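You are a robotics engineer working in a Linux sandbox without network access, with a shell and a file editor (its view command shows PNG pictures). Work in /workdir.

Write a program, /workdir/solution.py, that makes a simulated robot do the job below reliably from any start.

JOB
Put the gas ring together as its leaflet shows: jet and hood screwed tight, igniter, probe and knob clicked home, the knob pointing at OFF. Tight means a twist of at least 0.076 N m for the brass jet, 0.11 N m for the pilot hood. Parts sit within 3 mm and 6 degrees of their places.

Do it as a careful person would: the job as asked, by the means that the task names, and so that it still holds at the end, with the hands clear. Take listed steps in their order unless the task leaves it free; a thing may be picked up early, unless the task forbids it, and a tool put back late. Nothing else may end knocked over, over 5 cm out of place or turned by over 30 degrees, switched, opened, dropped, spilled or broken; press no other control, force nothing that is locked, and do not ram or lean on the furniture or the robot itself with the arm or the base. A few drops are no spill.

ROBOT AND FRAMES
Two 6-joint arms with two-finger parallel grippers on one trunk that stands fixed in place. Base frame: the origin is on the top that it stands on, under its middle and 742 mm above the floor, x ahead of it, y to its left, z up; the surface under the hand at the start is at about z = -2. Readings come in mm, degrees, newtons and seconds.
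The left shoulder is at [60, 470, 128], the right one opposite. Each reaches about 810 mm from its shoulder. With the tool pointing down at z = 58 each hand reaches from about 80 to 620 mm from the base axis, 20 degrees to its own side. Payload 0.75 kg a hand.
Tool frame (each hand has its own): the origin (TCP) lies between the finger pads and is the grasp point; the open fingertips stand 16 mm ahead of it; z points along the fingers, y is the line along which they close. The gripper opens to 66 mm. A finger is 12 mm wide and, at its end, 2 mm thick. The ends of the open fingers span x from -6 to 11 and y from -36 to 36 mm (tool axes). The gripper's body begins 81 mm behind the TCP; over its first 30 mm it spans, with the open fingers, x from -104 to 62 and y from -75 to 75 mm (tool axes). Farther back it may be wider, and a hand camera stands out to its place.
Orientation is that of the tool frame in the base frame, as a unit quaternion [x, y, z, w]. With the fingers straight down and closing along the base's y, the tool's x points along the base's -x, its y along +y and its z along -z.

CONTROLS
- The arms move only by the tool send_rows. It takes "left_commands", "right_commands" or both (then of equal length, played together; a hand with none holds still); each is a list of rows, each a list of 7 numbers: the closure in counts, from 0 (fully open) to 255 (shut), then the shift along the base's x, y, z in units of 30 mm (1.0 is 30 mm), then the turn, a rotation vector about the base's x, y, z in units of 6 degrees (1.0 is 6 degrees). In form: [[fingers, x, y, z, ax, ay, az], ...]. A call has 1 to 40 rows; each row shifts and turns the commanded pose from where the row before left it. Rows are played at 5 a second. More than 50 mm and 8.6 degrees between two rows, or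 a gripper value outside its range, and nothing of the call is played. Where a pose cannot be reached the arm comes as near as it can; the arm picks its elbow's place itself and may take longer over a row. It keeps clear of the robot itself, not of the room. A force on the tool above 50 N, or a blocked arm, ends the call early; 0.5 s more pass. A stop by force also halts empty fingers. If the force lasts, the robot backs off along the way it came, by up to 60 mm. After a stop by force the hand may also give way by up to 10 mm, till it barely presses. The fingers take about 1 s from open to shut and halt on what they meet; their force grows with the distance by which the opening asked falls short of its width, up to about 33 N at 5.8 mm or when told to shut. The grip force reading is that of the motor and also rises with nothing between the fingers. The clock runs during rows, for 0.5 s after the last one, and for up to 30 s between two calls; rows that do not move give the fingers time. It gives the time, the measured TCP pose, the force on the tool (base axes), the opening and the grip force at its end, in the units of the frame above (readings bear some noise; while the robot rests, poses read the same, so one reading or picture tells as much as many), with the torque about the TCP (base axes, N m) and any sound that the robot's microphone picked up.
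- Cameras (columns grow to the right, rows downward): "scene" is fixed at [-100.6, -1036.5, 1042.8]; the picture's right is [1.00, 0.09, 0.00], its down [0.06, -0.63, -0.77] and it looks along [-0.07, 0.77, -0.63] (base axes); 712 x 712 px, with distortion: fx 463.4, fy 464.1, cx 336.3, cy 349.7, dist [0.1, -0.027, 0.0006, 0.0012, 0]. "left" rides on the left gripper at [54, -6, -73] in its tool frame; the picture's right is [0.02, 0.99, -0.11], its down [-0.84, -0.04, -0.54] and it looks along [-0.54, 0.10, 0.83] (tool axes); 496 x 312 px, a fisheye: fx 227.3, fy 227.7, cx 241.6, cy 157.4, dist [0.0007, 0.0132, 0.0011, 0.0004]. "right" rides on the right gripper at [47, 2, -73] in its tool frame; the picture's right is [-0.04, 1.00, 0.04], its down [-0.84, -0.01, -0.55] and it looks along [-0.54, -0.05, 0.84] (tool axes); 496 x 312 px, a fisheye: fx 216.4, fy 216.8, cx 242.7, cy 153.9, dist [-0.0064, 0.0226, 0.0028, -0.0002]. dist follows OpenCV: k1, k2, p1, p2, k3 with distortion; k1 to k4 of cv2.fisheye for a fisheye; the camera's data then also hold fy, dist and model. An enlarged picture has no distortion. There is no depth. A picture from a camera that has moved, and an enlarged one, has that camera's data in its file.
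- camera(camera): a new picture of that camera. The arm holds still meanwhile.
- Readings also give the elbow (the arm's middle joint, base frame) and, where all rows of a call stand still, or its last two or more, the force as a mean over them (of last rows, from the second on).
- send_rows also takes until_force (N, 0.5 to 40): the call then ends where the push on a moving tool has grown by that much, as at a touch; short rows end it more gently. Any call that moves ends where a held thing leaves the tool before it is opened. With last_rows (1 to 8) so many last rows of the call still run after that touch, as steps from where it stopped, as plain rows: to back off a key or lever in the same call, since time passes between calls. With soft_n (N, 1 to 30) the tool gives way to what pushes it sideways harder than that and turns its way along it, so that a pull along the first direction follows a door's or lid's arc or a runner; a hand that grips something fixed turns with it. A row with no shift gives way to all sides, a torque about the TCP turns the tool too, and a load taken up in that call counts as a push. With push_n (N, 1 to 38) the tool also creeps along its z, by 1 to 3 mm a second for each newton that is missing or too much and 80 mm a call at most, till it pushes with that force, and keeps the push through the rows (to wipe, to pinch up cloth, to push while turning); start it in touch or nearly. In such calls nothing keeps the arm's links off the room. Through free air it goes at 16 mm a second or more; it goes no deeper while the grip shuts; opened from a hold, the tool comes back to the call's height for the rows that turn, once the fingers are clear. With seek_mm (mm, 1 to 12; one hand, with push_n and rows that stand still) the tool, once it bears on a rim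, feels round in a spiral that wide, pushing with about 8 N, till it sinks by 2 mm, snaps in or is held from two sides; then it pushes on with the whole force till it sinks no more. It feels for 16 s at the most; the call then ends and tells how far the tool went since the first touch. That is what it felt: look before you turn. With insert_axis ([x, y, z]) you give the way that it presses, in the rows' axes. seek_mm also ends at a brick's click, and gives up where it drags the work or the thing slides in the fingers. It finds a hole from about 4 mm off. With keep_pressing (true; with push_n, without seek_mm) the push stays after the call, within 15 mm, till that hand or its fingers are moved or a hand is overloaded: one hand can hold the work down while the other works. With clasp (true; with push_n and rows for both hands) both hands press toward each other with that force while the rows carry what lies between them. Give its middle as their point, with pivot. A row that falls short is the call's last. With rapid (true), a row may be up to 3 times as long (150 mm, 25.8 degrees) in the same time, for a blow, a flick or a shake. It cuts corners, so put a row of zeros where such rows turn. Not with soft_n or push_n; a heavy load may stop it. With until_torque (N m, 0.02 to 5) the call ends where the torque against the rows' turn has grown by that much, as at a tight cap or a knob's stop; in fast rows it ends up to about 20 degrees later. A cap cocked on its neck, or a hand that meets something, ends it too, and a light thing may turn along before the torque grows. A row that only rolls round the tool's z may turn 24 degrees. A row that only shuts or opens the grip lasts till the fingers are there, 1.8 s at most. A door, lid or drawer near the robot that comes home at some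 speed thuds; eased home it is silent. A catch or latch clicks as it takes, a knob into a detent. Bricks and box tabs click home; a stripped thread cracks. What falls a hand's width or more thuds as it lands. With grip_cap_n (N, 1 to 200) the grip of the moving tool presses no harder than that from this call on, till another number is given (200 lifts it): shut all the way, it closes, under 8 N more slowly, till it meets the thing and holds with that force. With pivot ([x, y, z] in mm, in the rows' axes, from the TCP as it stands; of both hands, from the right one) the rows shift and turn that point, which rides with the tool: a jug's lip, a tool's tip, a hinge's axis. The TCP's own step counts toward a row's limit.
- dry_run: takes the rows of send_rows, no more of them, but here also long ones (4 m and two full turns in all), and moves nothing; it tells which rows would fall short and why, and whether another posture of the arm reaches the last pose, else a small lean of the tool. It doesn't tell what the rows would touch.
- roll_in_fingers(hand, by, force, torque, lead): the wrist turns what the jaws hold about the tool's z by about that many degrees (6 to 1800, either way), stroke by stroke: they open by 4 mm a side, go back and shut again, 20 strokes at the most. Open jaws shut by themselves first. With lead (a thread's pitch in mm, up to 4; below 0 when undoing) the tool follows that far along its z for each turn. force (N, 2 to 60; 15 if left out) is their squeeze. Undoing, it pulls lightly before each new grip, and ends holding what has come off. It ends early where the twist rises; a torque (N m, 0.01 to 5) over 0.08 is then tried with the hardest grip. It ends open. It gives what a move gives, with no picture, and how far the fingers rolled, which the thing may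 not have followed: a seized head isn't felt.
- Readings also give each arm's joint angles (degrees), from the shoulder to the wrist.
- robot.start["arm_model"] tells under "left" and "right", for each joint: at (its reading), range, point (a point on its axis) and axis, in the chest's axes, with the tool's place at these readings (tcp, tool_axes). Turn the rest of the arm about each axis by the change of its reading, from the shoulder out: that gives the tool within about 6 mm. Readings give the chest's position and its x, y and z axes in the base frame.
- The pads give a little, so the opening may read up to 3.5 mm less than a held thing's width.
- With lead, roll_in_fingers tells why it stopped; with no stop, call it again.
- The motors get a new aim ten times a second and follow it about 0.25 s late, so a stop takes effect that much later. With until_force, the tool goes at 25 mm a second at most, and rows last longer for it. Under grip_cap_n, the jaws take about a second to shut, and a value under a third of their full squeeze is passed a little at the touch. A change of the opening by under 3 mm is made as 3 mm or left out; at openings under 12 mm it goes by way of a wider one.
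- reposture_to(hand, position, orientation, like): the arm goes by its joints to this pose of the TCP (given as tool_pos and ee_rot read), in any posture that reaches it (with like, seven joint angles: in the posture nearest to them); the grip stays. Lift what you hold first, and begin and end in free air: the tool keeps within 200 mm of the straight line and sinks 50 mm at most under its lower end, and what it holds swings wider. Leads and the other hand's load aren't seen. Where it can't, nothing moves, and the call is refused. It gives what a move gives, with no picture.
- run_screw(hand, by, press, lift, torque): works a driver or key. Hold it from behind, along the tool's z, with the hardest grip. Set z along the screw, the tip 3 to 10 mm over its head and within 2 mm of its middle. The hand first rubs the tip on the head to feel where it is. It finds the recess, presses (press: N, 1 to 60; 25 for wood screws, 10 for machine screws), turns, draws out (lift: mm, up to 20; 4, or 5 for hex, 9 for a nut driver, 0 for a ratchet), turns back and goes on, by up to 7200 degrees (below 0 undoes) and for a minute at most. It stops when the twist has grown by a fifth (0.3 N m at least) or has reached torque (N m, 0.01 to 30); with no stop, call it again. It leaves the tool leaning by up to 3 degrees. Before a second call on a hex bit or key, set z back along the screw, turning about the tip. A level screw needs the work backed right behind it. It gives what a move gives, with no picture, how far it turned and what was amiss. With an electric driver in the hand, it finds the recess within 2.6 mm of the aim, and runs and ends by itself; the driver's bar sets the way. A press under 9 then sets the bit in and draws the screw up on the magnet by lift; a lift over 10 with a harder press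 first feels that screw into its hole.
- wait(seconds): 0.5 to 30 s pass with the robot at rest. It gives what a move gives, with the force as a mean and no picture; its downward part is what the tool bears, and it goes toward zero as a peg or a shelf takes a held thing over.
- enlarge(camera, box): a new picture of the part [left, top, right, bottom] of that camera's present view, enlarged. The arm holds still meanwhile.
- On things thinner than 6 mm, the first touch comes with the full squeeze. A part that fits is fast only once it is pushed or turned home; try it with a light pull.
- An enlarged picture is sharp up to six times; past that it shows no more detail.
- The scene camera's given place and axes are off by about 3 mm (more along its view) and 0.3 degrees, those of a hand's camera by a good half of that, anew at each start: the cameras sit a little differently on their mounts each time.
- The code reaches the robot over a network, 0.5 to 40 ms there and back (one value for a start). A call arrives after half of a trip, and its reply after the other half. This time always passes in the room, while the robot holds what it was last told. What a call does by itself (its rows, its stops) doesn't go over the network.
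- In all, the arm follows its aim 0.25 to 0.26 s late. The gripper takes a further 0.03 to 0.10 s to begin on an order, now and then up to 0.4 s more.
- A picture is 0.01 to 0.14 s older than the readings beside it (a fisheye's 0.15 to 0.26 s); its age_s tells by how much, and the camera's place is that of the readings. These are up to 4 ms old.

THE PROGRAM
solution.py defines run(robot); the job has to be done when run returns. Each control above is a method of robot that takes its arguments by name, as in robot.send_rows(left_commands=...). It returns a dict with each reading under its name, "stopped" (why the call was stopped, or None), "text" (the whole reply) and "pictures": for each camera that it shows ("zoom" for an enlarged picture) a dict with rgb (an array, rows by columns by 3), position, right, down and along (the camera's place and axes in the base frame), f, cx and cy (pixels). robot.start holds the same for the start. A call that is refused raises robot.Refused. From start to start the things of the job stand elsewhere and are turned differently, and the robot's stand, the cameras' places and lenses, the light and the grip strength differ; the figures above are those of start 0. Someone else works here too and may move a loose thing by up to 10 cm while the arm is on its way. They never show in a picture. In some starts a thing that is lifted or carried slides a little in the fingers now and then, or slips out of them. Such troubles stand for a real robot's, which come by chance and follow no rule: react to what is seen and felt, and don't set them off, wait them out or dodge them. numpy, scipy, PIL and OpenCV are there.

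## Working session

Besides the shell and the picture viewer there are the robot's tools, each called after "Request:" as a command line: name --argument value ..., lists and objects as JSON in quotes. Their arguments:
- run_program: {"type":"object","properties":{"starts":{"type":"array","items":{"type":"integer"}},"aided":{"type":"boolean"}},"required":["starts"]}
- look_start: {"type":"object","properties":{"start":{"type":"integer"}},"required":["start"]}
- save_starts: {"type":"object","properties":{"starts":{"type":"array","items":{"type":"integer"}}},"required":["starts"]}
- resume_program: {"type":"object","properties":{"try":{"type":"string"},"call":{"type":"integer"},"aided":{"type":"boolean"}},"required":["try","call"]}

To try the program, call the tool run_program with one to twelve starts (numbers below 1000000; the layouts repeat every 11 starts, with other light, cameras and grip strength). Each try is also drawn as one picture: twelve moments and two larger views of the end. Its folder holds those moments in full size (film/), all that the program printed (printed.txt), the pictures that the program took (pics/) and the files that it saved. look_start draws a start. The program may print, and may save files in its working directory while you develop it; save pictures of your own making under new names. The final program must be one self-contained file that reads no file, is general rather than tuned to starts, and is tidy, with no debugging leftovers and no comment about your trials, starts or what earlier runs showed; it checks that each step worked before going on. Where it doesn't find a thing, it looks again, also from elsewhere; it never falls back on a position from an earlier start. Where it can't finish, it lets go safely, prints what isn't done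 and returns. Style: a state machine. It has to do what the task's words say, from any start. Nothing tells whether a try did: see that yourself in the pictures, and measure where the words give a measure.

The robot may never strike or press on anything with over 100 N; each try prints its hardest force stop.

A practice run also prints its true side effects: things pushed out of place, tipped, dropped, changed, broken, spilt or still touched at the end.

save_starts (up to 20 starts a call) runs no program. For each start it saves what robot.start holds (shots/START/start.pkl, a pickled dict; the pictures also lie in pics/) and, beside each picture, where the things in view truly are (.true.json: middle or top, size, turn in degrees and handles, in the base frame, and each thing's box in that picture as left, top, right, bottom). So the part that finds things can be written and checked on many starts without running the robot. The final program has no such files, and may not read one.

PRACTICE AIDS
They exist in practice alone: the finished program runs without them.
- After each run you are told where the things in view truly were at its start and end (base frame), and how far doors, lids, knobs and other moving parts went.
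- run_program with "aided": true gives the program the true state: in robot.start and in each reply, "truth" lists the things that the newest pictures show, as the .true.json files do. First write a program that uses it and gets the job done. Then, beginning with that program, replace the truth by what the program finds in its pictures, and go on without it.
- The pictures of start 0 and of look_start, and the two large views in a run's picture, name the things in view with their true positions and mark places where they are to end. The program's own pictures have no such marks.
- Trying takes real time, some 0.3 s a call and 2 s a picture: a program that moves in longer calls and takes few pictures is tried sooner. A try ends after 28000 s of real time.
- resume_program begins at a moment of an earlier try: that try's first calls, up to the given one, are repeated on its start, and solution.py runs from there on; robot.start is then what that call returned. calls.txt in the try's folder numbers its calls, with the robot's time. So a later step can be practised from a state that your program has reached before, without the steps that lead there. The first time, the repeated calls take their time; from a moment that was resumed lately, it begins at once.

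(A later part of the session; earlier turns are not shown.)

```bash
cd /workdir && sed -n 1,300p src/h_job.py
```

```text
# ----------------------------------------------------------------- the job

# Where a hand stands for the survey: distance from its shoulder, heading toward the middle, outward tilt.
SURVEY = [[(190, -12, -4), (190, 32, -4), (190, 75, 0), (350, 72, 8), (510, 62, 12), (510, 42, 12),
           (350, 45, 8), (450, 22, 8), (340, 12, 8), (430, -10, 8)],
          [(350, -45, 8), (510, -38, 12), (510, -62, 12), (350, -72, 8), (190, -65, 0)]]
SPREAD = 520  # the kit lies no farther than this to either side of the body
SURE = 0.57  # a part with a lower score gets a closer look
PROBES = [(0, 0), (0, 0), (1.4, 0), (-1.4, 0), (0, 1.4), (0, -1.4)]  # where to aim in the tries at a seat
MARGIN = 1.5  # of the twist that is felt over the one that is asked for
MAX_MOVES = 16  # for one step
MAX_SURVEYS = 3  # for one step
MAX_REPAIRS = 6
MAX_TROUBLES = 30


class Job:
    """The state machine.  Each state is a method that returns the next state.

    survey > calibrate > take_stock > plan > approach > take > carry > seat > fasten > release > check > plan ... > finish
    A part that is not where it should be leads to search, any other Trouble to recover.
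    """

    def __init__(self, robot):
        self.robot = robot
        self.arms = [Arm(robot, "left"), Arm(robot, "right")]
        self.arm = self.arms[0]  # the one at work
        self.parked = {arm for arm in self.arms if abs(arm.q[0]) < 5 * DEG}
        self.scene = Scene()
        self.glimpse = None  # the body's rough pose
        self.pictures = []  # of the table, since it last changed
        self.step = self.part = self.move = None
        self.grasp = None  # the tool's pose on the part while that is held
        self.twists = []  # read while screwing
        self.snaps_before = 0  # when the held part was taken
        self.repairs = 0  # how often a part has been pushed home again
        self.counts = Counter()  # of what has been tried in this step

    def run(self):
        state, troubles = self.survey, 0
        state = self.first_state(state)  #DBG
        while state:
            try:
                self.trace(state)  #DBG
                state = state()
            except (Trouble, self.robot.Refused) as trouble:
                print(f"{state.__name__}: {trouble}")
                troubles += 1
                state = self.recover if troubles < MAX_TROUBLES else self.finish

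    def count(self, what):
        self.counts[what] += 1
        return self.counts[what]

    # ---- listening

    @property
    def snaps(self):
        return sum(arm.snaps for arm in self.arms)

    def clicked(self):
        """Whether the held part has been heard to snap in."""
        return self.part.kind.name in CLICKS and self.snaps > self.snaps_before

    def suspects(self):
        """The parts that were clicked home, if one of them has been heard to pop out since."""
        steps = sorted(i for i in self.scene.mounted if STEPS[i].name in CLICKS)
        return steps if self.snaps < len(steps) and self.repairs < MAX_REPAIRS else []

    # ---- moving

    def park(self, arm):
        if arm not in self.parked:
            home = shift(290, np.copysign(490, arm.shoulder[1]), 230) @ DOWN
            arm.follow(find_path(arm, home, self.scene.terrain(), np.zeros((0, 3))))
            self.parked.add(arm)

    def travel(self, arm, goal):
        for other in set(self.arms) - {arm}:
            self.park(other)
        self.parked.discard(arm)
        self.arm = arm
        if self.grasp is None:
            arm.follow(find_path(arm, goal, self.scene.terrain(), np.zeros((0, 3))))
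        else:
            arm.follow(find_path(arm, goal, self.scene.terrain(self.part), apply(inv(self.grasp), self.part.kind.skin)))
        if norm((arm.tool - goal)[:3, 3]) > 8:
            arm.glide(goal, 25)
        if norm((arm.tool - goal)[:3, 3]) > 20:
            raise Trouble(f"the {arm.side} hand did not get to its place")

    def back_out(self):
        """Draw the open fingers back from a part."""
        arm = self.arm
        arm.creep(arm.tool @ shift(z=-STAND_OFF), -arm.tool[:3, 2], PAD, (10, 12))

    # ---- looking

    @property
    def held_pose(self):
        return self.arm.tool @ inv(self.grasp)

    def look_from(self, arm, tools, point=None):
        """Pictures from these tool poses, and of a point if one is given."""
        pictures = []
        arm.set_jaws(66)
        for T in tools:
            self.travel(arm, T)
            pictures += arm.panorama() + ([] if point is None else [arm.picture(point, 75)])
        return pictures

    def look_round(self, point):
        """Near pictures of a place from several sides."""
        terrain = self.scene.terrain()
        for distances in ((170, 220), (280, 340)):
            tools, arm = max(((viewpoints(arm, point, distances, terrain), arm) for arm in self.arms), key=lambda item: len(item[0]))
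            if len(tools) > 8:
                break
        return self.look_from(arm, varied(arm, tools, 3), point)

    def see_seat(self, i):
        """Measure the body, and then the piece that carries a seat, from where the hand is."""
        scene = self.scene
        screens = [(self.part.kind.shape, self.part.pose if self.grasp is None else self.held_pose)]
        picture = self.arm.picture(scene.seat_of(i)[:3, 3], 85)
        for reach, turns in ((8, [0]), (45, range(-16, 17, 2))):
            start = picture.search(scene.assembly, scene.body @ rz(turns), reach, screens)[0][1]
            prior = scene.body if len(turns) == 1 else shift(z=scene.table - start[2, 3]) @ start
            fit = picture.fit(scene.assembly, prior, spread(prior, (reach, reach, 0.3), (0.05, 0.05, reach / 20)), start, screens, 9)
            print("   body", round(fit.score, 2), err(scene.body, fit.pose))  #DBG
            if fit.score > 0.42:
                break
        else:
            raise Trouble("the body is not where it was")
        scene.put(None, fit.pose)
        base = scene.base_of(i)
        shape, pose, others = scene.group(base)
        play = spread(pose, (1.2, 1.2, 0.1), (0.05, 0.05, 0.2 if base is None else 3))
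        fit = max((picture.fit(shape, pose, play, start, screens + others, 9)
                   for start in pose @ rz([0] if base is None else [0, -3, 3, -6, 6])), key=SCORE)
        print("   base", round(fit.score, 2), err(pose, fit.pose))  #DBG
        if fit.score > 0.4:
            scene.put(base, fit.pose)

    def see_held(self):
        """Measure how the part sits in the fingers; it may have slid or swung."""
        arm, kind = self.arm, self.part.kind
        picture = arm.picture(apply(self.held_pose, [kind.shape.middle])[0], kind.shape.radius + 14)
        pads = picture.tool @ shift(*PAD)
        swings = np.arange(0, 24, 130 / kind.shape.radius)
        guesses = pads @ ry(np.r_[swings, -swings[1:]]) @ shift(*-PAD) @ inv(self.grasp)
        degrees = (4, 4, 2) if kind.name == "dish" else (0.6, 2.5, 2 if kind.name == "knob" or kind.round else 0.6)
        fit = picture.match(kind, guesses, 8, (2, 0.7, 1), degrees, pads)
        print("   held", round(fit.score, 2), round(arm.width, 1), err(inv(fit.pose) @ pads, self.grasp @ shift(*PAD)))  #DBG
        if fit.score > 0.35:
            self.grasp = inv(fit.pose) @ picture.tool
        return fit.score > 0.35

    def holding(self):
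        """Whether the part is in the fingers, by their opening and, for a thin one, by sight."""
        width = self.part.kind.widths[self.move.style]
        if width < 6:
            return self.arm.width < width + 3 and self.see_held()
        return -4.5 < self.arm.width - width < 2

    def see_part(self, reach):
        """Measure the part where it lies; tells whether it was seen."""
        part, kind = self.part, self.part.kind
        picture = self.arm.picture(part.middle, kind.shape.radius + reach)
        flat = part.seat is None and part.bottom < self.scene.table + 4 and kind.name not in RACKED
        middle = shift(*part.middle)
        turns = [0, -5, 5, -10, 10] if len(kind.attitudes(part.pose)) > 1 else [0]
        play = reach if part.seat is None else 0.8
        fit = picture.match(kind, middle @ rz(turns) @ inv(middle) @ part.pose, reach, (play, play, 1.2 if flat else 2),
                            (0.4, 0.4, 6) if flat else (2.5, 2.5, 6), screens=self.scene.screens(part))
        colour = picture.share(kind.colour, apply(fit.pose, kind.core))
        print("   part", round(fit.score, 2), round(colour, 2), err(part.pose, fit.pose))  #DBG
        if fit.score > 0.4 and colour > 0.2:
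            part.pose = fit.pose
        return part.pose is fit.pose

    # ---- states: finding things

    def survey(self):
        """Take pictures of the table till the body is found, and then of all that lies round it."""
        aside = (0, -9, 5)[(self.count("surveys") - 1) % 3]
        for arm, stations in itertools.product(self.arms, SURVEY):
            outward = np.sign(arm.shoulder[1])
            tools = [shift(*arm.shoulder[:2]) @ rz(-outward * (heading + aside))
                     @ shift(radius - 4 * abs(aside), 0, 265) @ ry(-tilt) @ DOWN for radius, heading, tilt in stations]
            if self.glimpse is not None:
                tools = [T for T in tools if abs(T[1, 3] + 150 * outward * (stations is SURVEY[1]) - self.glimpse[1, 3]) < SPREAD]
            self.pictures += self.look_from(arm, tools)
            if tools:
                arm.table_tint = table_tint([picture for picture in self.pictures if picture.arm is arm])
            if self.glimpse is None:
                found = find_body(body_shape(), self.pictures[::4])
                self.glimpse = shift(z=-found.pose[2, 3]) @ level(found.pose) if found.score > 0.6 else None
        if self.glimpse is None:
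            raise Trouble("the gas ring's body is not in sight")
        self.arms = [arm for arm in self.arms if any(picture.arm is arm for picture in self.pictures)]
        return self.calibrate if self.scene.body is None else self.take_stock

    def calibrate(self):
        """Look at the body from many postures to learn each arm's errors and the gas ring's size."""
        shape, body, sightings = body_shape(), self.glimpse, []
        middle = apply(body, [shape.middle])[0]
        for arm in self.arms:
            tools = viewpoints(arm, middle, (200, 260), self.scene.terrain())
            if len(tools) < 40:
                tools = viewpoints(arm, middle, (220, 280, 340, 400), self.scene.terrain())
            for T in varied(arm, tools, 8):
                self.travel(arm, T)
                picture = arm.picture(middle, 160)
                sightings.append((picture, locate(picture, shape, body, 70)))
        body, scale, error = calibrate(self.arms, sightings, body)
        print("   calibrated", np.array([scale, error]), np.array([fit.score for _, fit in sightings]))  #DBG
        self.pictures += [picture for picture, _ in sightings]
        for _ in range(2):
            sightings = [(picture, resight(picture, shape, body, scale)) for picture, _ in sightings]
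            body, scale, error = calibrate(self.arms, sightings, body)
        print("   calibrated", np.array([scale, error]), np.array([fit.score for _, fit in sightings]), log(body))  #DBG
        if error > 1.5:
            raise Trouble("the pictures of the body do not agree")
        for picture in self.pictures:
            picture.update()
        self.scene.body = body
        self.scene.set_scale(scale)
        return self.take_stock

    def take_stock(self):
        """Find the parts in the survey's pictures and chart the rest of the table."""
        scene = self.scene
        scene.review(self.pictures)
        scene.take_stock(self.pictures)
        scene.draw_chart(self.pictures)
        doubtful = [part for part in scene.loose if part.score < SURE]
        for part in doubtful:
            if part.score < SURE and part in scene.loose:
                self.pictures += self.look_round(part.middle)
                scene.review(self.pictures)
        if doubtful:
            scene.take_stock(self.pictures)
            scene.draw_chart(self.pictures)
        lacking = any(scene.lacking(name) for name in scene.kinds)
        return self.survey if lacking and self.counts["surveys"] < 2 else self.plan

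    def search(self):
        """Look for a part round the place where it was last, and failing that on the whole table."""
        scene, part = self.scene, self.part
        scene.loose.remove(part)
        scene.strays.add(part.kind.name)
        self.part = None
        self.pictures = self.look_round(part.middle)
        scene.review(self.pictures)
        scene.take_stock(self.pictures)
        return self.survey if any(scene.lacking(name) for name in scene.kinds) else self.plan

    # ---- states: one step of the leaflet

    def plan(self):
        """Choose the next part, its seat, the arm and the grasp."""
        scene = self.scene
        self.pictures = []
        if self.suspects():
            return self.repair
        if not scene.todo:
            return self.finish
        name = STEPS[scene.todo[0]].name
        if not scene.parts(name):
            return self.survey if self.counts["surveys"] < MAX_SURVEYS else self.finish
        options = []
        for part in [self.part] if self.part in scene.parts(name) else scene.parts(name):
            router = Router(scene, self.arms, part)
            step = self.step if self.step in scene.todo else router.hardest_seat()
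            move = router.next_move(step)
            options += [(move, part, step)] * (move is not None)
        if not options or self.count("moves") > MAX_MOVES:
            print(f"plan: no way is left to get the {name} to its seat")
            return self.finish
        self.move, self.part, self.step = min(options, key=lambda option: option[0].cost)
        print("PLAN", name, self.step, "cost", round(self.move.cost, 1), "LR"[self.move.side], "to", self.move.seat, self.move.final, "lean", round(angle_deg((self.part.pose @ self.move.intent)[:3, 2], -UP)), self.part.pose[:3, 3], self.move.target[:3, 3])  #DBG
        return self.approach

    def approach(self):
        """Bring the open hand before the part and look at it from there."""
        arm, part = self.arms[self.move.side], self.part
        planned = part.pose
        arm.set_jaws(part.kind.opening)
        self.travel(arm, part.pose @ self.move.intent @ shift(z=-STAND_OFF))
        if not self.see_part(20):
            return self.search
        change = log(inv(planned) @ part.pose)
        if norm(change[:3]) > 10 or norm(change[3:]) > 10 * DEG:
            return self.plan
        arm.glide(part.pose @ self.move.intent @ shift(z=8 - STAND_OFF))
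        return self.take if self.see_part(8) else self.search

    def take(self):
        """Go in, grip, and lift the part unless it already sits where it is to be fastened."""
```

```bash
cd /workdir && sed -n 301,560p src/h_job.py; cat dev/hooks.py; cat dev/full.py; cat tools/ev.py
```

```text
        arm, part, move = self.arm, self.part, self.move
        kind, goal = part.kind, part.pose @ move.intent
        left = arm.creep(goal, goal[:3, 2], PAD, (2, 12))
        print("   at part", round(left, 1), err(goal, arm.tool), arm.force)  #DBG
        if left < 3:
            arm.jaws(0)
            self.grasp = move.intent @ exp(log(inv(goal) @ arm.tool) * (1, 0, 1, 0, 1, 0))
        if self.grasp is None or not self.holding():
            print(f"take: the fingers missed the {kind.name}")
            self.grasp = None
            part.penalties[move.side, move.style] += 1.5
            arm.jaws(kind.opening)
            self.back_out()
            return self.plan
        self.snaps_before = self.snaps
        self.see_held()
        if part.fast or part.seat == move.seat and move.final and kind.proud and self.count("pushes") % (3 if kind.name in CLICKS else 9):
            return self.fasten
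        part.seat, part.penalties[:] = None, 0
        arm.creep(shift(z=kind.depth + 6) @ arm.tool, UP, PAD, (6, 8))
        return self.carry

    def carry(self):
        """Bring the part over the place where it is to go."""
        arm, kind, move = self.arm, self.part.kind, self.move
        targets = move.target @ kind.turns
        costs = hold_costs(arm, targets @ move.intent, kind.opening, kind.hover, self.scene.terrain(self.part))
        rolls = arm.joints(targets @ self.grasp)[:, 5]
        costs = np.minimum(costs, 50) + arm.strain(targets @ self.grasp)
        costs += rolls if move.final and kind.name in TWISTS else 0.1 * abs(rolls - arm.q[5])
        self.move = move._replace(target=targets[costs.argmin()])
        self.travel(arm, shift(z=kind.hover) @ self.move.target @ self.grasp)
        if not self.holding():
            raise Trouble(f"the {kind.name} has left the fingers")
        return self.set_down if move.seat is None else self.seat

    def set_down(self):
        """Stand the part on the table for a new grasp."""
        arm = self.arm
        self.see_held()
        goal, foot = self.move.target @ self.grasp, inv(self.grasp)[:3, 3]
        arm.glide(shift(z=18) @ goal)
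        arm.creep(shift(z=3) @ goal, -UP, foot, (2, 6))
        arm.creep(shift(z=-3) @ goal, -UP, foot, (1.5, 1.5), 0.2, 3.5)
        print("   set", err(self.move.target, self.held_pose), arm.force)  #DBG
        return self.release

    def seat(self):
        """Look, let the part down into its seat, and look again; try anew where it has not gone in."""
        arm, kind, scene, i = self.arm, self.part.kind, self.scene, self.move.seat
        for probe in PROBES:
            if kind.name == "support":  # its foot shows best against the bare deck
                arm.glide(scene.seat_of(i) @ shift(0, 22, kind.hover) @ self.grasp)
                self.see_held()
                arm.glide(scene.seat_of(i) @ shift(z=kind.hover) @ self.grasp)
            else:
                self.see_held()
            self.see_seat(i)
            goal = kind.nearest(scene.seat_of(i), self.move.target) @ shift(*probe) @ self.grasp
            foot = inv(self.grasp)[:3, 3]
            if np.isinf(arm.strain(goal)) and np.isinf(arm.strain(shift(z=kind.hover) @ goal)):
                break
            far = norm((goal - arm.tool)[:2, 3]) > 14
            arm.glide(shift(z=kind.hover - 3 * (not far)) @ goal)
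            if far:
                continue
            arm.creep(shift(z=kind.depth + 1.5) @ goal, -UP, foot, (2, 6))
            arm.centre(goal, foot)
            print("   entry", err(goal @ inv(self.grasp), self.held_pose), arm.force)  #DBG
            beyond = 3 if kind.proud else 0.3
            if not self.suspects():
                arm.lower(shift(z=-beyond) @ goal, foot, beyond + min(kind.entered, kind.proud + 2.5) - 0.7, kind.catch, kind.wiggle)
            print("   down", err(goal @ inv(self.grasp), self.held_pose), arm.force, self.snaps)  #DBG
            if not self.holding():
                break
            self.see_held()
            high = scene.misfit(i, self.held_pose).high
            print("   SEAT", kind.name, np.array(scene.misfit(i, self.held_pose)))  #DBG
            self.part.fast = self.clicked()
            if high < kind.entered or self.part.fast:
                self.part.seat = i
                return self.fasten if self.move.final and square(kind, self.grasp) else self.release
            arm.creep(shift(z=kind.hover) @ goal, UP, foot, (4, 8))
            if self.suspects():
                break
        raise Trouble(f"the {kind.name} did not go into its seat")

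    def fasten(self):
        """Screw or push the part home."""
        part, name = self.part, self.part.kind.name
        if name in TWISTS:
            part.fast = self.screw(TWISTS[name])
        if name in CLICKS:
            part.fast = self.click() or part.fast
        if name in ("hood", "knob") and part.fast:
            self.turn_true()
        return self.release

    def screw(self, twist):
        """One stroke of the wrist, with a grip that slips before the thread can strip; tells whether the part is tight."""
        arm, stiff = self.arm, 0
        grip = 19 if self.count("strokes") < 7 else 33
        while arm.q[5] < UPPER_LIMITS[5] - 16 * DEG:
            free = np.median([0.04] * 5 + self.twists)
            arm.roll(4 if stiff else 16, grip)
            self.twists.append(arm.twist)
            stiff = stiff + 1 if arm.twist - free > 0.055 else 0
            if stiff: print("   stiff", round(arm.q[5] / DEG), np.array([free, arm.twist]), grip, np.array(self.scene.misfit(self.step, self.held_pose)), arm.force)  #DBG
            if arm.twist - free > MARGIN * twist:
                for _ in range(2):
                    arm.roll(0.4, grip)
                    self.twists.append(arm.twist)
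                print("   tight?", np.array(self.twists[-3:]))  #DBG
                if np.mean(self.twists[-3:]) - free > MARGIN * twist:
                    return True
            grip += 3 * (stiff > 1)
        print("   stroke", np.round(np.array(self.twists[-19:]) * 100).astype(int), np.array(self.scene.misfit(self.step, self.held_pose)), arm.force)  #DBG
        return False

    def click(self):
        """Push and wiggle the part until it is heard to snap in."""
        arm, most = self.arm, 23 if self.part.fast else 38
        for _ in range(16):
            if self.clicked() or arm.force[2] > most or self.scene.misfit(self.step, self.held_pose).high < -3:
                break
            arm.press(3)
            if not self.clicked():
                arm.wiggle(self.part.kind.wiggle, inv(self.grasp)[:3, 3])
            print("   press", np.array(self.scene.misfit(self.step, self.held_pose)), arm.force, self.snaps)  #DBG
        return self.clicked()

    def skew(self):
        """By how many degrees the held knob is turned from OFF, or the cross under the held hood from the body."""
        scene = self.scene
        self.see_seat(self.step)
        if self.part.kind.name == "knob":
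            self.see_held()
            return scene.misfit(self.step, self.held_pose).turn_deg
        return log(inv(scene.body) @ scene.seat_of(self.step))[5] / DEG

    def turn_true(self):
        """Point the knob at OFF, or bring back the cross, which tightening the hood has turned in its play."""
        arm = self.arm
        arm.unload()
        for _ in range(5):
            error = self.skew()
            print("   skew", round(error, 1), arm.twist)  #DBG
            if abs(error) < 1.2 or abs(arm.q[5] + error * DEG) > UPPER_LIMITS[5] + 4 * DEG:
                break
            arm.roll(error)

    def release(self):
        """Take the push off, open the fingers and draw them back."""
        arm, part = self.arm, self.part
        arm.set_jaws(0 if self.holding() else arm.width)
        arm.unload()
        part.pose, self.grasp = self.held_pose, None
        if part.seat is not None and not part.kind.proud:
            part.pose = part.kind.nearest(self.scene.seat_of(part.seat), part.pose)
        arm.jaws(min(part.kind.opening, part.kind.widths[self.move.style] + 14))
        self.back_out()
        return self.check if part.seat == self.step and (part.fast or not part.kind.proud) else self.plan

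    def check(self):
        """See that the part sits in its place; only then is the step done."""
        scene, part = self.scene, self.part
        self.see_seat(self.step)
        part.pose = part.kind.nearest(scene.seat_of(self.step), part.pose)
        if not self.see_part(8) and not part.fast:
            return self.search
        misfit = scene.misfit(self.step, part.pose)
        print("   CHECK", part.kind.name, np.array(misfit), np.array([log(T)[5] / DEG for i, T in scene.mounted.items() if i in (3, 5)]))  #DBG
        down = part.fast or misfit.aside < 3 and misfit.high < part.kind.entered and misfit.tilt_deg < 7
        if down and abs(misfit.turn_deg) < (3.5 if part.fast else 6):
            scene.loose.remove(part)
            scene.put(self.step, scene.seat_of(self.step) @ rz(misfit.turn_deg))
            self.counts.clear()
            self.twists.clear()
        return self.plan

    # ---- states: trouble and the end

    def repair(self):
        """Take one of the parts that may have popped out back into the work, to be pushed home again."""
        scene, steps = self.scene, self.suspects()
        self.step = steps[self.repairs % len(steps)]
        self.repairs += 1
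        self.part = scene.unmount(self.step)
        self.part.fast = True
        return self.plan

    def recover(self):
        """Get clear, find the body again, and go on from what the hand holds."""
        arm, scene = self.arm, self.scene
        if scene.body is None:
            self.glimpse, self.pictures = None, []
            return self.survey if self.counts["surveys"] < MAX_SURVEYS else self.finish
        if self.grasp is not None and self.clicked():
            self.part.seat, self.part.fast = self.move.seat, True
        if self.grasp is not None and self.part.seat is not None:
            return self.release
        lost = self.grasp is not None and not self.holding()
        if lost:
            self.part.pose, self.part.seat, self.grasp = shift(*arm.tool[:2, 3], scene.table), None, None
        arm.glide(arm.tool_at(raised(arm, arm.tool, max(arm.tool[2, 3], scene.table + 170), REACH)))
        if lost:
            return self.search
        self.find_body_again()
        if self.grasp is None:
            if self.part in scene.loose:
                self.part.penalties[self.move.side, self.move.style] += 1.5
            return self.plan
        router = Router(scene, self.arms, self.part)
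        move = router.next_move(self.step, self.move) if self.count("recoveries") % 2 and not self.suspects() else None
        move = move or router.next_move(self.step, self.move, set_down=True)
        self.move = move or self.move
        return self.carry if move else self.finish

    def find_body_again(self):
        arm, scene = self.arm, self.scene
        for T in varied(arm, viewpoints(arm, scene.centre, (300, 360), Terrain(Terrain.uncharted() + 40, FIXTURES)), 3):
            self.travel(arm, T)
            picture = arm.picture(scene.centre, 230)
            fit = max(locate(picture, scene.assembly, scene.body, 30), find_body(scene.assembly, [picture]), key=SCORE)
            prior = shift(z=scene.table - fit.pose[2, 3]) @ level(fit.pose)
            fit = picture.fit(scene.assembly, prior, spread(prior, (10, 10, 0.3), (0.05, 0.05, 3)), fit.pose)
            print("   body again", round(fit.score, 2), err(scene.body, fit.pose))  #DBG
            if fit.score > 0.5:
                scene.put(None, fit.pose)
                return

    def finish(self):
        """Put down what is still held, take the hands away and say what is left to do."""
        with suppress(Trouble, self.robot.Refused):
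            if self.grasp is not None:
                self.arm.creep(shift(z=self.scene.table - self.held_pose[2, 3]) @ self.arm.tool, -UP, PAD, (3, 8))
        with suppress(Trouble, self.robot.Refused):
            if self.grasp is not None:
                self.release()
        for arm in self.arms:
            with suppress(Trouble, self.robot.Refused):
                self.park(arm)
        left = ", ".join(STEPS[i].name for i in self.scene.todo)
        print(f"Not done: {left}." if left else "The gas ring is assembled.")


def run(robot):
    Job(robot).run()
import sys,pickle,os,re,time,traceback,json
sys.path.insert(0,'/workdir/dev')
import main
from main import *
np.set_printoptions(precision=2,suppress=True,linewidth=200)
N=[0]
def draw(pic,shape,pose,screens=(),im=None,col=(0,255,255)):
    if im is None: im=np.ascontiguousarray((255*(pic.rgb/255)**.6).astype(np.uint8))
    P,u,n=pic.samples(shape,pose,screens);t=n[:,::-1]*(1,-1)
    for a,b in zip(u-1.5*t,u+1.5*t): cv2.line(im,tuple(np.round(a*16).astype(int)),tuple(np.round(b*16).astype(int)),col,1,cv2.LINE_AA,4)
    return im
def err(A,B): return log(inv(A)@B)/np.r_[1,1,1,DEG,DEG,DEG]
main.err=err
def hook_fits():
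    old=Picture.fit;oldm=Picture.match;last=[]
    def show(self,shape,r,screens,who):
        im=draw(self,shape,r.pose,screens);N[0]+=1
        cv2.putText(im,'%d %s %.2f'%(N[0],who,r.score),(4,22),0,.8,(255,255,0),2)
        cv2.imwrite('fit%03d.jpg'%N[0],im[...,::-1]);print('#%d'%N[0],end='')
    def fit(self,shape,prior,cov,start=None,screens=(),*a,**k):
        r=old(self,shape,prior,cov,start,screens,*a,**k);who=sys._getframe(1).f_code.co_name
        if who=='match': last.append((shape,r,screens))
        elif who.startswith('see') or who=='find_body_again': show(self,shape,r,screens,who)
        return r
    def match(self,*a,**k):
        last.clear();r=oldm(self,*a,**k);show(self,*[l for l in last if l[1].score==r.score][0],sys._getframe(1).f_code.co_name)
        return r
    Picture.fit=fit;Picture.match=match
Picture.__getstate__=lambda s:{k:v for k,v in s.__dict__.items() if k not in('edge_maps','tints','clear')}
NAMES={'air collar':('collar',18.6),'burner dish':('dish',11.2),'burner cross':('cross',21.3),'burner head':('head',8.9),'pan support':('support',43.5),'brass jet':('jet',7.5),'pilot hood':('hood',6.9),'spark igniter':('igniter',26.7),'flame probe':('probe',26.7),'gas knob':('knob',10.9)}
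def truth_of(start):
    import glob
    seen={}
    for f in glob.glob(f'/workdir/shots/{start}/pics/*.true.json'):
        d=json.load(open(f));d=d if isinstance(d,list) else d.get('things',d)
        for t in d: seen[(t['name'],tuple(round(x) for x in t['centre']))]=t
    return list(seen.values())
def load_truth(job,things,parts=True):
    for t in things:
        T=shift(*t['centre'])@rz(t['yaw']);s=job.scale
        if t['name']=='gas ring body':
            if not parts: job.body=T@shift(-32.6,-7.5,-27.1)
        elif t['name'] in NAMES and parts:
            n,h=NAMES[t['name']];job.loose.append(Part(job.kinds[n],T@shift(20.6*s*(n=='support'),0,-h*s)@rz(90*(n=='knob'))))
def extra(r):
    return [l for l in r['text'].split('\n') if not re.match('(time|left_|right_|chest|left joints|right joints)',l)]
class Spy:
    def __init__(s,robot,keep=True):
        s.r=robot;s.start=robot.start;s.Refused=robot.Refused;s.n=0;s.last=robot.start;s.f=open('rec.pkl','wb') if keep else None;s.dump(('start',{},robot.start))
    def dump(s,x):
        if s.f: pickle.dump(x,s.f);s.f.flush()
    def __getattr__(s,name):
        def call(**k):
            r=getattr(s.r,name)(**k);s.n+=1;s.dump((name,k,r))
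            if name!='enlarge':
                s.last=r;e=extra(r)
                if e: print('      [%d %s]'%(s.n,name),e)
            return r
        return call
def records(run):
    f=open(f'/workdir/runs/{run}/rec.pkl','rb')
    while True:
        try: yield pickle.load(f)
        except (EOFError,pickle.UnpicklingError): return
class Replay:
    Refused=RuntimeError
    def __init__(s,run): s.it=records(run);s.start=next(s.it)[2];s.n=0
    def __getattr__(s,name):
        def call(**k):
            n,_,r=next(s.it);s.n+=1;assert n==name,(n,name,s.n)
            return r
        return call
def which(robot):
    for s in range(20):
        d=pickle.load(open(f'/workdir/shots/{s}/start.pkl','rb'))
        if norm(np.subtract(d['left_tool_pos'],robot.start['left_tool_pos']))<1: return s
def quiet(f):
    def run(robot):
        out=sys.stdout;sys.stdout=open('log.txt','w',buffering=1)
        try: f(robot)
        except SystemError: print('\n-')
        except Exception: traceback.print_exc(file=sys.stdout)
        sys.stdout=out;print(''.join(l[:200] for l in open('log.txt').readlines()[-2:]))
    return run
class P(pickle.Pickler):
    def persistent_id(s,o):
        if type(o) in(float,int,str,tuple): return None
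        if isinstance(o,(Spy,Replay)): return 'robot'
        if isinstance(o,Kind): return o.name
def save_state(job,state,n):
    d=dict(job.__dict__)
    if state.__name__ not in('take_stock','calibrate'): d['pictures']=[]
    with open('state%d.pkl'%n,'wb') as f:
        pickle.dump(job.scene.scale,f);P(f).dump((d,state.__name__))
    if d['pictures']: os.link('state%d.pkl'%n,'stock%d.pkl'%n);os.remove('state%d.pkl'%n)
def load_state(robot,run,n,base='state'):
    job=Job.__new__(Job);f=open(f'/workdir/runs/{run}/{base}{n}.pkl','rb');scale=pickle.load(f);kinds=kinds_of(scale)
    class U(pickle.Unpickler):
        def persistent_load(s,i): return robot if i=='robot' else kinds[i]
    d,name=U(f).load();job.__dict__.update(d)
    if robot is not None: robot.n=n
    return job,name
kinds_of=cache(make_kinds)
T0=time.time()
def trace(job,state):
    r=job.robot;print('>',state.__name__,r.n,r.last['time'],round(time.time()-T0));save_state(job,state,r.n)
    if UNTIL[0](job,state): raise SystemError('until')
UNTIL=[lambda job,state:False]
Job.trace=trace
def states_of(run):
    import glob
    return sorted(int(f.split('state')[-1][:-4]) for f in glob.glob(f'/workdir/runs/{run}/state*.pkl'))
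def pics_of(run,first=None):
    S=states_of(run);n0=S[0] if first is None else first;job=None
    for i,(name,k,r) in enumerate(records(run)):
        n=n0+i
        if name=='enlarge' and job:
            yield n,state,job,Picture(r['pictures']['zoom'],job.arms[k['camera']=='right'])
        elif job:
            for a in job.arms: a.note(r)
        if n in S: job,state=load_state(None,run,n)
def ortho(p,T,half,res=.1):
    a=np.arange(-half,half,res);X,Y=np.meshgrid(a,-a)
    u=p.project(apply(T,np.stack([X,Y,0*X],-1).reshape(-1,3))).reshape(len(a),len(a),2).astype(np.float32)
    return cv2.remap(p.rgb,u,None,cv2.INTER_LINEAR)
def grid(ims,cols,out='/workdir/pics/m.png',size=None):
    if size: ims=[cv2.resize(i,(size,size*i.shape[0]//i.shape[1]),interpolation=cv2.INTER_AREA) for i in ims]
    ims=list(ims)+[0*ims[0]]*(-len(ims)%cols)
    cv2.imwrite(out,np.vstack([np.hstack(ims[i:i+cols]) for i in range(0,len(ims),cols)])[...,::-1])

FIRST=[None]
Job.first_state=lambda job,state:getattr(job,FIRST[0]) if FIRST[0] else state
def resumed(robot,run,n):
    base='state' if os.path.exists(f'/workdir/runs/{run}/state{n}.pkl') else 'stock'
    job,FIRST[0]=load_state(Spy(robot),run,n,base)
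    job.scene.set_scale(job.scene.scale);job.scene.__dict__.setdefault("strays",set())
    for p in job.scene.loose:
        p.kind=job.scene.kinds[p.kind.name]
        if p.penalties.shape[1]!=len(p.kind.grasps): p.penalties=np.zeros((2,len(p.kind.grasps)))
        p.__dict__.setdefault('fast',False)
    return job
def hook_drops(rng,p):
    old=Job.carry;follow=Arm.follow;done=set()
    def carry(job):
        if job.step not in done:
            done.add(job.step)
            if rng.random()<p(job.part.kind.name):
                def dropping(arm,path):
                    Arm.follow=follow;k=min(int(rng.integers(2,7)),len(path)-1);print('DROP',job.part.kind.name,k,len(path),arm.tool_at(path[k])[:3,3])
                    send=arm.robot.send_rows
                    class R:
                        def send_rows(s,**kw):
                            rows=kw[arm.side+'_commands'];c=255*(1-(arm.width+8)/66)
                            kw[arm.side+'_commands']=[[c if i>=k-1 else r[0]]+r[1:] for i,r in enumerate(rows)];return send(**kw)
                    r=arm.robot;arm.robot=R()
                    try: follow(arm,path[:k+2])
                    finally: arm.robot=r
                    arm.rest();raise Trouble('dropped on purpose')
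                Arm.follow=dropping
        return old(job)
    carry.__name__='carry';Job.carry=carry
import sys; sys.path.insert(0,'/workdir/dev')
from hooks import *
RESUME=[];DROPS=lambda name:0.45
@quiet
def run(robot):
    hook_fits();t0=robot.start['time'];UNTIL[0]=lambda job,state:job.robot.last['time']>LIMIT+t0
    print(os.getcwd());s=int((re.findall(r'start(\d+)',os.getcwd()) or [0])[0])
    if 1000<=s<2000 and t0<1: hook_drops(np.random.default_rng(s),DROPS)
    if t0>1:
        def gap(rn):
            L=[l.split() for l in open(f'/workdir/runs/{rn[0]}/log.txt') if l.startswith('> ')]
            return min(abs(float(l[3])-t0) for l in L if int(l[2])==rn[1])
        resumed(robot,*min(RESUME,key=gap)).run()
    else: Job(Spy(robot)).run()
import sys,re
for r in sys.argv[1:]:
    print('==',r);last='';name='';tries=0
    for l in open(f'/workdir/runs/{r}/log.txt'):
        l=re.sub(r' +',' ',l.rstrip())
        if l.startswith('> '):
            last=l.split()[2]
            if l.split()[1] in('search','recover','survey','repair'): print(l.split()[1],last,end='; ')
            if l.split()[1]=='seat': tries=0
        elif l.startswith('PLAN'):
            w=l.split();print(('\n'+w[1]+':' if w[1]!=name else ''),f'{w[5]}{w[4]}>{w[7][:2]}{w[8][0]}/{w[10]}',end=' ');name=w[1]
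        elif l.startswith(' SEAT'):
            tries+=1
            if tries>1: print(f'try{tries}@{last}',end=' ')
        elif l.startswith(' CHECK'): print('ok',end=' ')
        elif 'out of reach' in l: print('R:'+re.search(r'\(row \d+: (.{0,28})',l)[1][-9:],end=' ')
        elif re.match(r'[a-z_]+: |DROP|Traceback|\w+Error',l) or re.match(r' \[\d+ ',l) and "['heard: snap']" not in l: print('{'+l.strip()[:90]+'}',end=' ')
    print()
```

```bash
cd /workdir && python3 tools/ev.py 033_start1001 033_start1002 033_start1005 033_start1007 033_start1010 033_start1011
```

```text
== 033_start1001
survey 0; 
jet: L0.4>0T/0  L0.8>0T/0  L0.8>0T/0  L0.8>0T/1 ok 
igniter: R6.0>NoF/0 {DROP igniter 4 14 [ 398.61 -193.49 141.27]} {carry: dropped on purpose} recover 386; search 387;  R6.6>NoF/1  L0.0>1T/0 ok 
probe: R6.4>NoF/0  L0.4>2T/0 ok 
collar: L3.1>3T/1 {DROP collar 2 18 [469.44 503.47 115.26]} {carry: dropped on purpose} recover 624; search 625;  L31.1>NoF/50  R12.4>3T/39 ok 
dish: L0.0>4T/0 {DROP dish 4 12 [303.5 350.71 136.36]} {carry: dropped on purpose} recover 773; search 776;  L0.0>4T/1 ok 
cross: L0.5>5T/1 {DROP cross 5 12 [417.45 327.39 146.43]} {[878 send_rows] ['heard: thud']} {carry: dropped on purpose} recover 879; search 880;  L0.4>5T/0 {[925 send_rows] ['stopped in row 5 (left hand): the held thing left the tool; the commande} {carry: the left arm was stopped: stopped in row 5 (left hand): the held thing left the too} recover 925; search 926;  L0.4>5T/0 ok 
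head: L1.5>9T/1 {DROP head 2 22 [131.49 -30.72 94.29]} {carry: dropped on purpose} recover 1035; search 1036;  L1.5>9T/0 ok  L0.5>6T/2 {DROP head 2 15 [448.82 94.66 97.49]} {carry: dropped on purpose} recover 1132; search 1133;  L0.5>6T/2 search 1161;  L0.5>6T/2 ok  L0.5>7T/2 search 1237;  L0.4>7T/0 search 1264;  L0.5>7T/2 search 1291;  L0.4>7T/0 search 1318;  L0.5>7T/2 search 1345;  L0.4>7T/1 search 1372;  L0.5>7T/2 search 1399;  L0.5>7T/2 search 1426;  L0.4>7T/1 search 1453;  L0.4>7T/1 search 1480;  L0.5>7T/2 search 1507;  L0.5>7T/2 search 1534;  L2.4>7T/10 ok  R31.2>NoF/49 search 1613;  L0.5>8T/2 search 1642;  L0.5>8T/2 search 1669;  L0.4>8T/1 search 1696;  L0.5>8T/2 search 1723;  L0.5>8T/2 search 1750;  L0.4>8T/1 search 1777;  L0.5>8T/2 search 1804;  L0.4>8T/0 search 1831;  L0.5>8T/2 search 1858;  L0.5>8T/2 search 1885;  L31.3>NoF/40 search 1913;  L0.5>8T/2 search 1940;  L0.5>8T/2 search 1967; 
== 033_start1002
survey 0; {survey: the gas ring's body is not in sight} recover 182; survey 182; {survey: the gas ring's body is not in sight} recover 364; survey 364; {survey: the gas ring's body is not in sight} recover 546; 
== 033_start1005
survey 0; 
jet: L0.4>0T/0 search 166;  R37.6>NoF/50 search 199;  R37.5>NoF/50 R:the robot R:the robot R:the robot R:the robot {take: the fingers missed the jet}  L37.6>NoF/50 {DROP jet 6 31 [ 90.29 -55.96 120.76]} {[262 send_rows] ['heard: thud']} {carry: dropped on purpose} recover 263; search 264; R:(1 is at  {search: the right hand did not get to its place} recover 283; survey 288;  R29.0>NoF/1  R19.9>0F/40  L0.8>0T/0  L0.8>0T/1  L0.9>0T/2  L0.9>0T/1 ok 
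igniter: R6.0>NoF/0 {DROP igniter 6 11 [ 238.15 -114.05 126.88]} {carry: dropped on purpose} recover 701; search 702; {plan: no way is left to get the igniter to its seat} 
== 033_start1007
survey 0; 
jet: L0.4>0T/0 {DROP jet 5 12 [202.8 -11.83 85.83]} {carry: dropped on purpose} recover 213; search 214;  L21.2>0F/40 R:the robot  L0.8>0T/0  L0.8>0T/0  L0.8>0T/1  L0.9>0T/1 ok 
igniter: R3.0>1T/20 ok 
probe: R1.8>2T/10 {DROP probe 6 37 [ 410.77 -221.81 123.82]} {carry: dropped on purpose} recover 536; search 537; {plan: no way is left to get the probe to its seat} 
== 033_start1010
survey 0; 
jet: L0.4>0T/0 {DROP jet 5 12 [208.52 38.63 89.06]} {carry: dropped on purpose} recover 213; search 214;  R39.1>NoF/50  L19.8>0F/39  L0.8>0T/0  L0.8>0T/1  L0.8>0T/0  L0.9>0T/2 ok 
igniter: R6.0>NoF/0  L0.0>1T/0 ok 
probe: R8.5>NoF/10  L0.4>2T/1 ok 
collar: L1.7>3T/1 search 694;  L1.7>3T/0 search 721;  L1.7>3T/1 search 747;  L1.7>3T/1 search 778;  L1.7>3T/1 search 808;  L32.0>NoF/49  R11.9>3T/40 try2@895 ok 
dish: L0.0>4T/0 ok 
cross: L0.4>5T/1 {DROP cross 4 15 [475.59 422.29 147.28]} {carry: dropped on purpose} recover 1046; search 1047;  L0.4>5T/1 ok 
head: L1.6>9T/1 ok  L0.5>6T/2 {DROP head 2 18 [588.05 436.22 93.91]} {carry: dropped on purpose} recover 1193; search 1194;  L0.4>6T/1 ok  L1.2>8T/1 {DROP head 5 14 [337.79 7.26 130.46]} {carry: dropped on purpose} recover 1298; search 1299;  L2.0>8T/12 search 1330;  L3.3>8T/20 ok  R29.4>NoF/51 search 1409; {plan: no way is left to get the head to its seat} 
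== 033_start1011
survey 0; 
jet: L0.4>0T/0 search 184;  L8.9>0F/20 search 211;  L8.8>0F/20 search 240;  L5.0>0T/1 R:the robot R:the robot R:the robot R:the robot R:the robot R:the robot {take: the fingers missed the jet}  L8.8>0F/20 search 289;  L5.0>0T/1 R:the robot R:the robot R:the robot R:the robot R:the robot R:the robot R:the robot {take: the fingers missed the jet}  L8.7>0F/10 {DROP jet 2 12 [ 81.55 -13.84 87.88]} {carry: dropped on purpose} recover 358; search 359;  L3.1>0T/0 {take: the fingers missed the jet}  L4.7>0T/0  L0.8>0T/1  L0.8>0T/1  L0.8>0T/1 ok 
igniter: R6.4>NoF/0 {DROP igniter 4 15 [ 435.01 -144.88 144.73]} {carry: dropped on purpose} recover 639; search 640; {plan: no way is left to get the igniter to its seat} 
```

```bash
cd /workdir && sed -n 1,75p runs/033_start1005/log.txt | cut -c1-190; ls runs/033_start1005 | grep -v -e '^fit' -e '^state' | head -20
```

```text
/workdir/runs/033_start1005
> survey 0 0.0 0
> calibrate 104 66.6 95
   calibrated [1.04 0.54] [0.71 0.74 0.69 0.71 0.72 0.72 0.71 0.72 0.74 0.74 0.76 0.74 0.77 0.75 0.76 0.74]
   calibrated [1.04 0.53] [0.71 0.74 0.69 0.71 0.72 0.72 0.71 0.72 0.74 0.74 0.76 0.74 0.77 0.76 0.76 0.75] [262.16 131.82  -5.56   0.     0.     2.94]
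> take_stock 161 165.5 237
   found dish 0.69 [261.3  448.98  -5.25] [0. 0. 1.] OK
   found cross 0.58 [431.49 398.53  -3.98] [-0.02  0.01  1.  ] OK
   found collar 0.73 [525.58 467.55  -4.26] [0.01 0.   1.  ] OK
   found support 0.69 [ 367.   -108.83    1.31] [-0.01  0.03  1.  ] OK
   found support 0.68 [ 273.23 -104.19    1.65] [-0.04  0.02  1.  ] OK
   found support 0.61 [ 414.28 -111.55    1.53] [0.01 0.03 1.  ] OK
   found support 0.6 [ 319.77 -100.84    3.73] [-0.01 -0.04  1.  ] OK
   found support 0.4 [397.43 398.65   2.22] [-0.    0.02  1.  ] 
   found knob 0.77 [503.72 -25.37  -6.29] [ 0.01 -0.    1.  ] OK
   found probe 0.7 [ 369.53 -195.9     3.15] [-0.01 -0.    1.  ] OK
   found igniter 0.62 [ 300.98 -167.23    3.57] [ 0. -0.  1.] OK
   found igniter 0.42 [601.15  37.75   3.63] [ 0.02 -0.03  1.  ] 
   found head 0.63 [ 162.9  -169.52   -6.2 ] [-0.01 -0.01  1.  ] OK
   found head 0.62 [442.11 228.87  -6.09] [-0.03  0.04  1.  ] OK
   found head 0.6 [459.28 161.9   -5.85] [-0.03  0.02  1.  ] OK
   found head 0.59 [469.74  63.39  -6.07] [-0.03  0.02  1.  ] OK
   found hood 0.71 [455.02 303.03  -5.96] [ 0.02 -0.01  1.  ] OK
   found jet 0.64 [167.74 -81.86  -6.34] [-0.01 -0.01  1.  ] OK
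> plan 161 165.5 1058
PLAN jet 0 cost 0.4 L to 0 True lean 0 [167.74 -81.86  -6.34] [262.16 131.82  42.86]
> approach 161 165.5 1059
#1   part 0.0 0.0 [-0.31  0.06  0.   -0.   -0.    0.  ]
> search 166 213.1 1085
   review support 0.68 [0.52]
   review igniter 0.62 [0.63]
   review head 0.63 [0.53 0.62]
   review head 0.59 [0.54]
   found jet 0.67 [ 83.07 -51.5    9.45] [-0.01  0.01 -1.  ] OK
   found jet 0.65 [ 83.08 -51.4    9.06] [-0.01  0.01 -1.  ] 
   found jet 0.65 [ 83.05 -50.82  -6.06] [-0. -0.  1.] 
   found jet 0.63 [ 83.02 -50.74  -6.47] [-0. -0.  1.] 
   found jet 0.49 [ 90.83 -49.93   1.82] [-0.95 -0.31 -0.03] 
   found jet 0.41 [ 80.02 -51.46   2.73] [0.97 0.26 0.02] 
> plan 192 251.6 1129
PLAN jet 0 cost 37.6 R to None False lean 50 [ 83.07 -51.5    9.45] [ 114.47 -117.09    3.55]
> approach 192 251.6 1131
#2   part 0.55 1.0 [ 0.1  -0.4   2.1  -0.53  0.22 -0.  ]
#3   part 0.39 1.0 [-3.42  1.15  1.22 -0.04 -0.37 -0.  ]
> search 199 267.6 1142
   review support 0.68 [0.43]
   review support 0.6 [0.52]
   review igniter 0.62 [0.62]
   review head 0.57 [0.61 0.68]
   found jet 0.53 [ 84.17 -51.42   9.72] [-0.01  0.   -1.  ] OK
   found jet 0.53 [ 84.16 -51.42   9.7 ] [-0.01  0.   -1.  ] 
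   found jet 0.45 [ 83.61 -50.87  -6.47] [ 0. -0.  1.] 
   found jet 0.45 [ 83.51 -50.88  -6.69] [0.01 0.   1.  ] 
> plan 222 297.6 1178
PLAN jet 0 cost 37.5 R to None False lean 50 [ 84.17 -51.42   9.72] [ 114.47 -117.09    3.55]
> approach 222 297.6 1179
#4   part 0.54 1.0 [-1.2  -1.15  2.39  0.    0.    0.  ]
#5   part 0.55 0.93 [ 0.02  0.01 -0.02 -0.27  0.03 -0.  ]
> take 229 312.5 1188
      [231 send_rows] ["right hand out of reach, approached as far as the arm can: row 1 (row 1: the arm would meet the robot's body; short by 4.0 mm and 0.0 degrees)"]
      [232 send_rows] ["right hand out of reach, approached as far as the arm can: row 1 (row 1: the arm would meet the robot's body; short by 7.0 mm and 0.0 degrees)"]
      [233 send_rows] ["right hand out of reach, approached as far as the arm can: row 1 (row 1: the arm would meet the robot's body; short by 7.0 mm and 0.0 degrees)"]
      [234 send_rows] ["right hand out of reach, approached as far as the arm can: row 1 (row 1: the arm would meet the robot's body; short by 7.0 mm and 0.0 degrees)"]
   at part 19.4 [ -0.42  -0.53 -19.35   0.05  -0.21   0.06] [-0.2 -5.6  3.2]
take: the fingers missed the jet
> plan 238 319.2 1192
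PLAN jet 0 cost 37.6 L to None False lean 50 [ 83.1  -50.15   7.37] [ 125.53 -106.04    3.55]
> approach 238 319.2 1193
#6   part 0.53 0.93 [ 0.89  0.81 -0.42  0.    0.16 -0.  ]
#7   part 0.47 0.93 [-4.02  2.24  1.23  0.26 -0.51 -0.  ]
> take 246 337.8 1206
   at part 0.1 [ 0.07  0.63 -0.15 -0.12 -0.14 -0.16] [-0.7  5.8  2.9]
#8   held 0.51 17.1 [ 0.12  0.45 -2.16 -0.78 -2.99  0.93]
> carry 261 348.9 1216
DROP jet 6 31 [ 90.29 -55.96 120.76]
calls.txt
film
film.png
log.txt
pics
printed.txt
rec.pkl
solution.py
stock104.pkl
stock161.pkl
stock386.pkl
```

```bash
cd /workdir && grep -n -A14 '^> approach 1231\|^> search 1237' runs/033_start1001/log.txt | cut -c1-170 | head -60; grep -A22 '^> search 1613' runs/033_start1001/log.txt | cut -c1-170; cat tools/f.py
```

```text
493:> search 1237 1454.7 2284
494-   review support 0.69 [0.65]
495-   review support 0.71 [0.6]
496-   review support 0.51 [0.56]
497-   review knob 0.66 [0.6  0.72]
498-   review head 0.48 [0.18]
499-   review hood 0.58 [0.56 0.61]
500-   found head 0.54 [445.01 119.06   0.34] [-0.01  0.    1.  ] OK
501-   found head 0.53 [445.04 117.77  -1.04] [-0.01  0.03  1.  ] 
502-   found head 0.5 [444.88 119.28  15.77] [ 0.01 -0.02 -1.  ] 
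503-   found head 0.47 [444.9  119.31  15.92] [ 0.01 -0.01 -1.  ] 
504-   found head 0.41 [ 388.12 -280.54   12.42] [ 0.99 -0.13  0.02] 
505-   found head 0.41 [ 388.09 -280.77   12.34] [ 0.99 -0.13  0.02] 
506-> plan 1260 1481.7 2315
507-PLAN head 7 cost 0.4 L to 7 True lean 0 [445.01 119.06   0.34] [290.07 150.87  84.05]
> search 1613 2062.8 2859
   review support 0.69 [0.55]
   review support 0.71 [0.6]
   review knob 0.67 [0.6  0.77 0.79]
   review hood 0.58 [0.61 0.61 0.57]
   found head 0.5 [445.13 117.63  -1.59] [-0.02 -0.03  1.  ] OK
   found head 0.5 [445.17 117.16  -1.77] [-0.03  0.02  1.  ] 
   found head 0.48 [444.83 118.75  15.59] [ 0.02 -0.01 -1.  ] 
   found head 0.48 [444.82 118.71  15.62] [ 0.01  0.   -1.  ] 
> plan 1638 2096.5 2895
PLAN head 8 cost 0.5 L to 8 True lean 2 [445.13 117.63  -1.59] [323.56 194.11  83.78]
> approach 1638 2096.5 2895
#135   part 0.32 0.5 [-0.22  1.42  2.27 -0.23 -0.23 -0.  ]
> search 1642 2113.8 2903
   review support 0.69 [0.6]
   review support 0.71 [0.61]
   review support 0.51 [0.56]
   review knob 0.78 [0.55 0.77]
   review hood 0.61 [0.59 0.59]
   found head 0.51 [445.03 117.42  -1.46] [-0.01  0.03  1.  ] OK
   found head 0.51 [445.06 118.38  -0.68] [-0.01 -0.01  1.  ] 
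   found head 0.49 [444.87 118.9   15.47] [ 0.01 -0.01 -1.  ] 
   found head 0.47 [444.85 118.73  15.67] [ 0.01  0.   -1.  ] 
import sys; sys.path.insert(0,'/workdir/dev')
import cv2,numpy as np
a=sys.argv[1:];ims=[cv2.imread('/workdir/runs/%s/fit%03d.jpg'%(a[0],int(i))) for i in a[1:]]
s=496 if len(ims)<4 else 400;c=min(len(ims),3 if len(ims) in(5,6,9) else 4)
ims=[cv2.resize(i,(s,s),interpolation=cv2.INTER_AREA) for i in ims];ims+=[0*ims[0]]*(-len(ims)%c)
cv2.imwrite('/workdir/pics/m.png',np.vstack([np.hstack(ims[i:i+c]) for i in range(0,len(ims),c)]))
```

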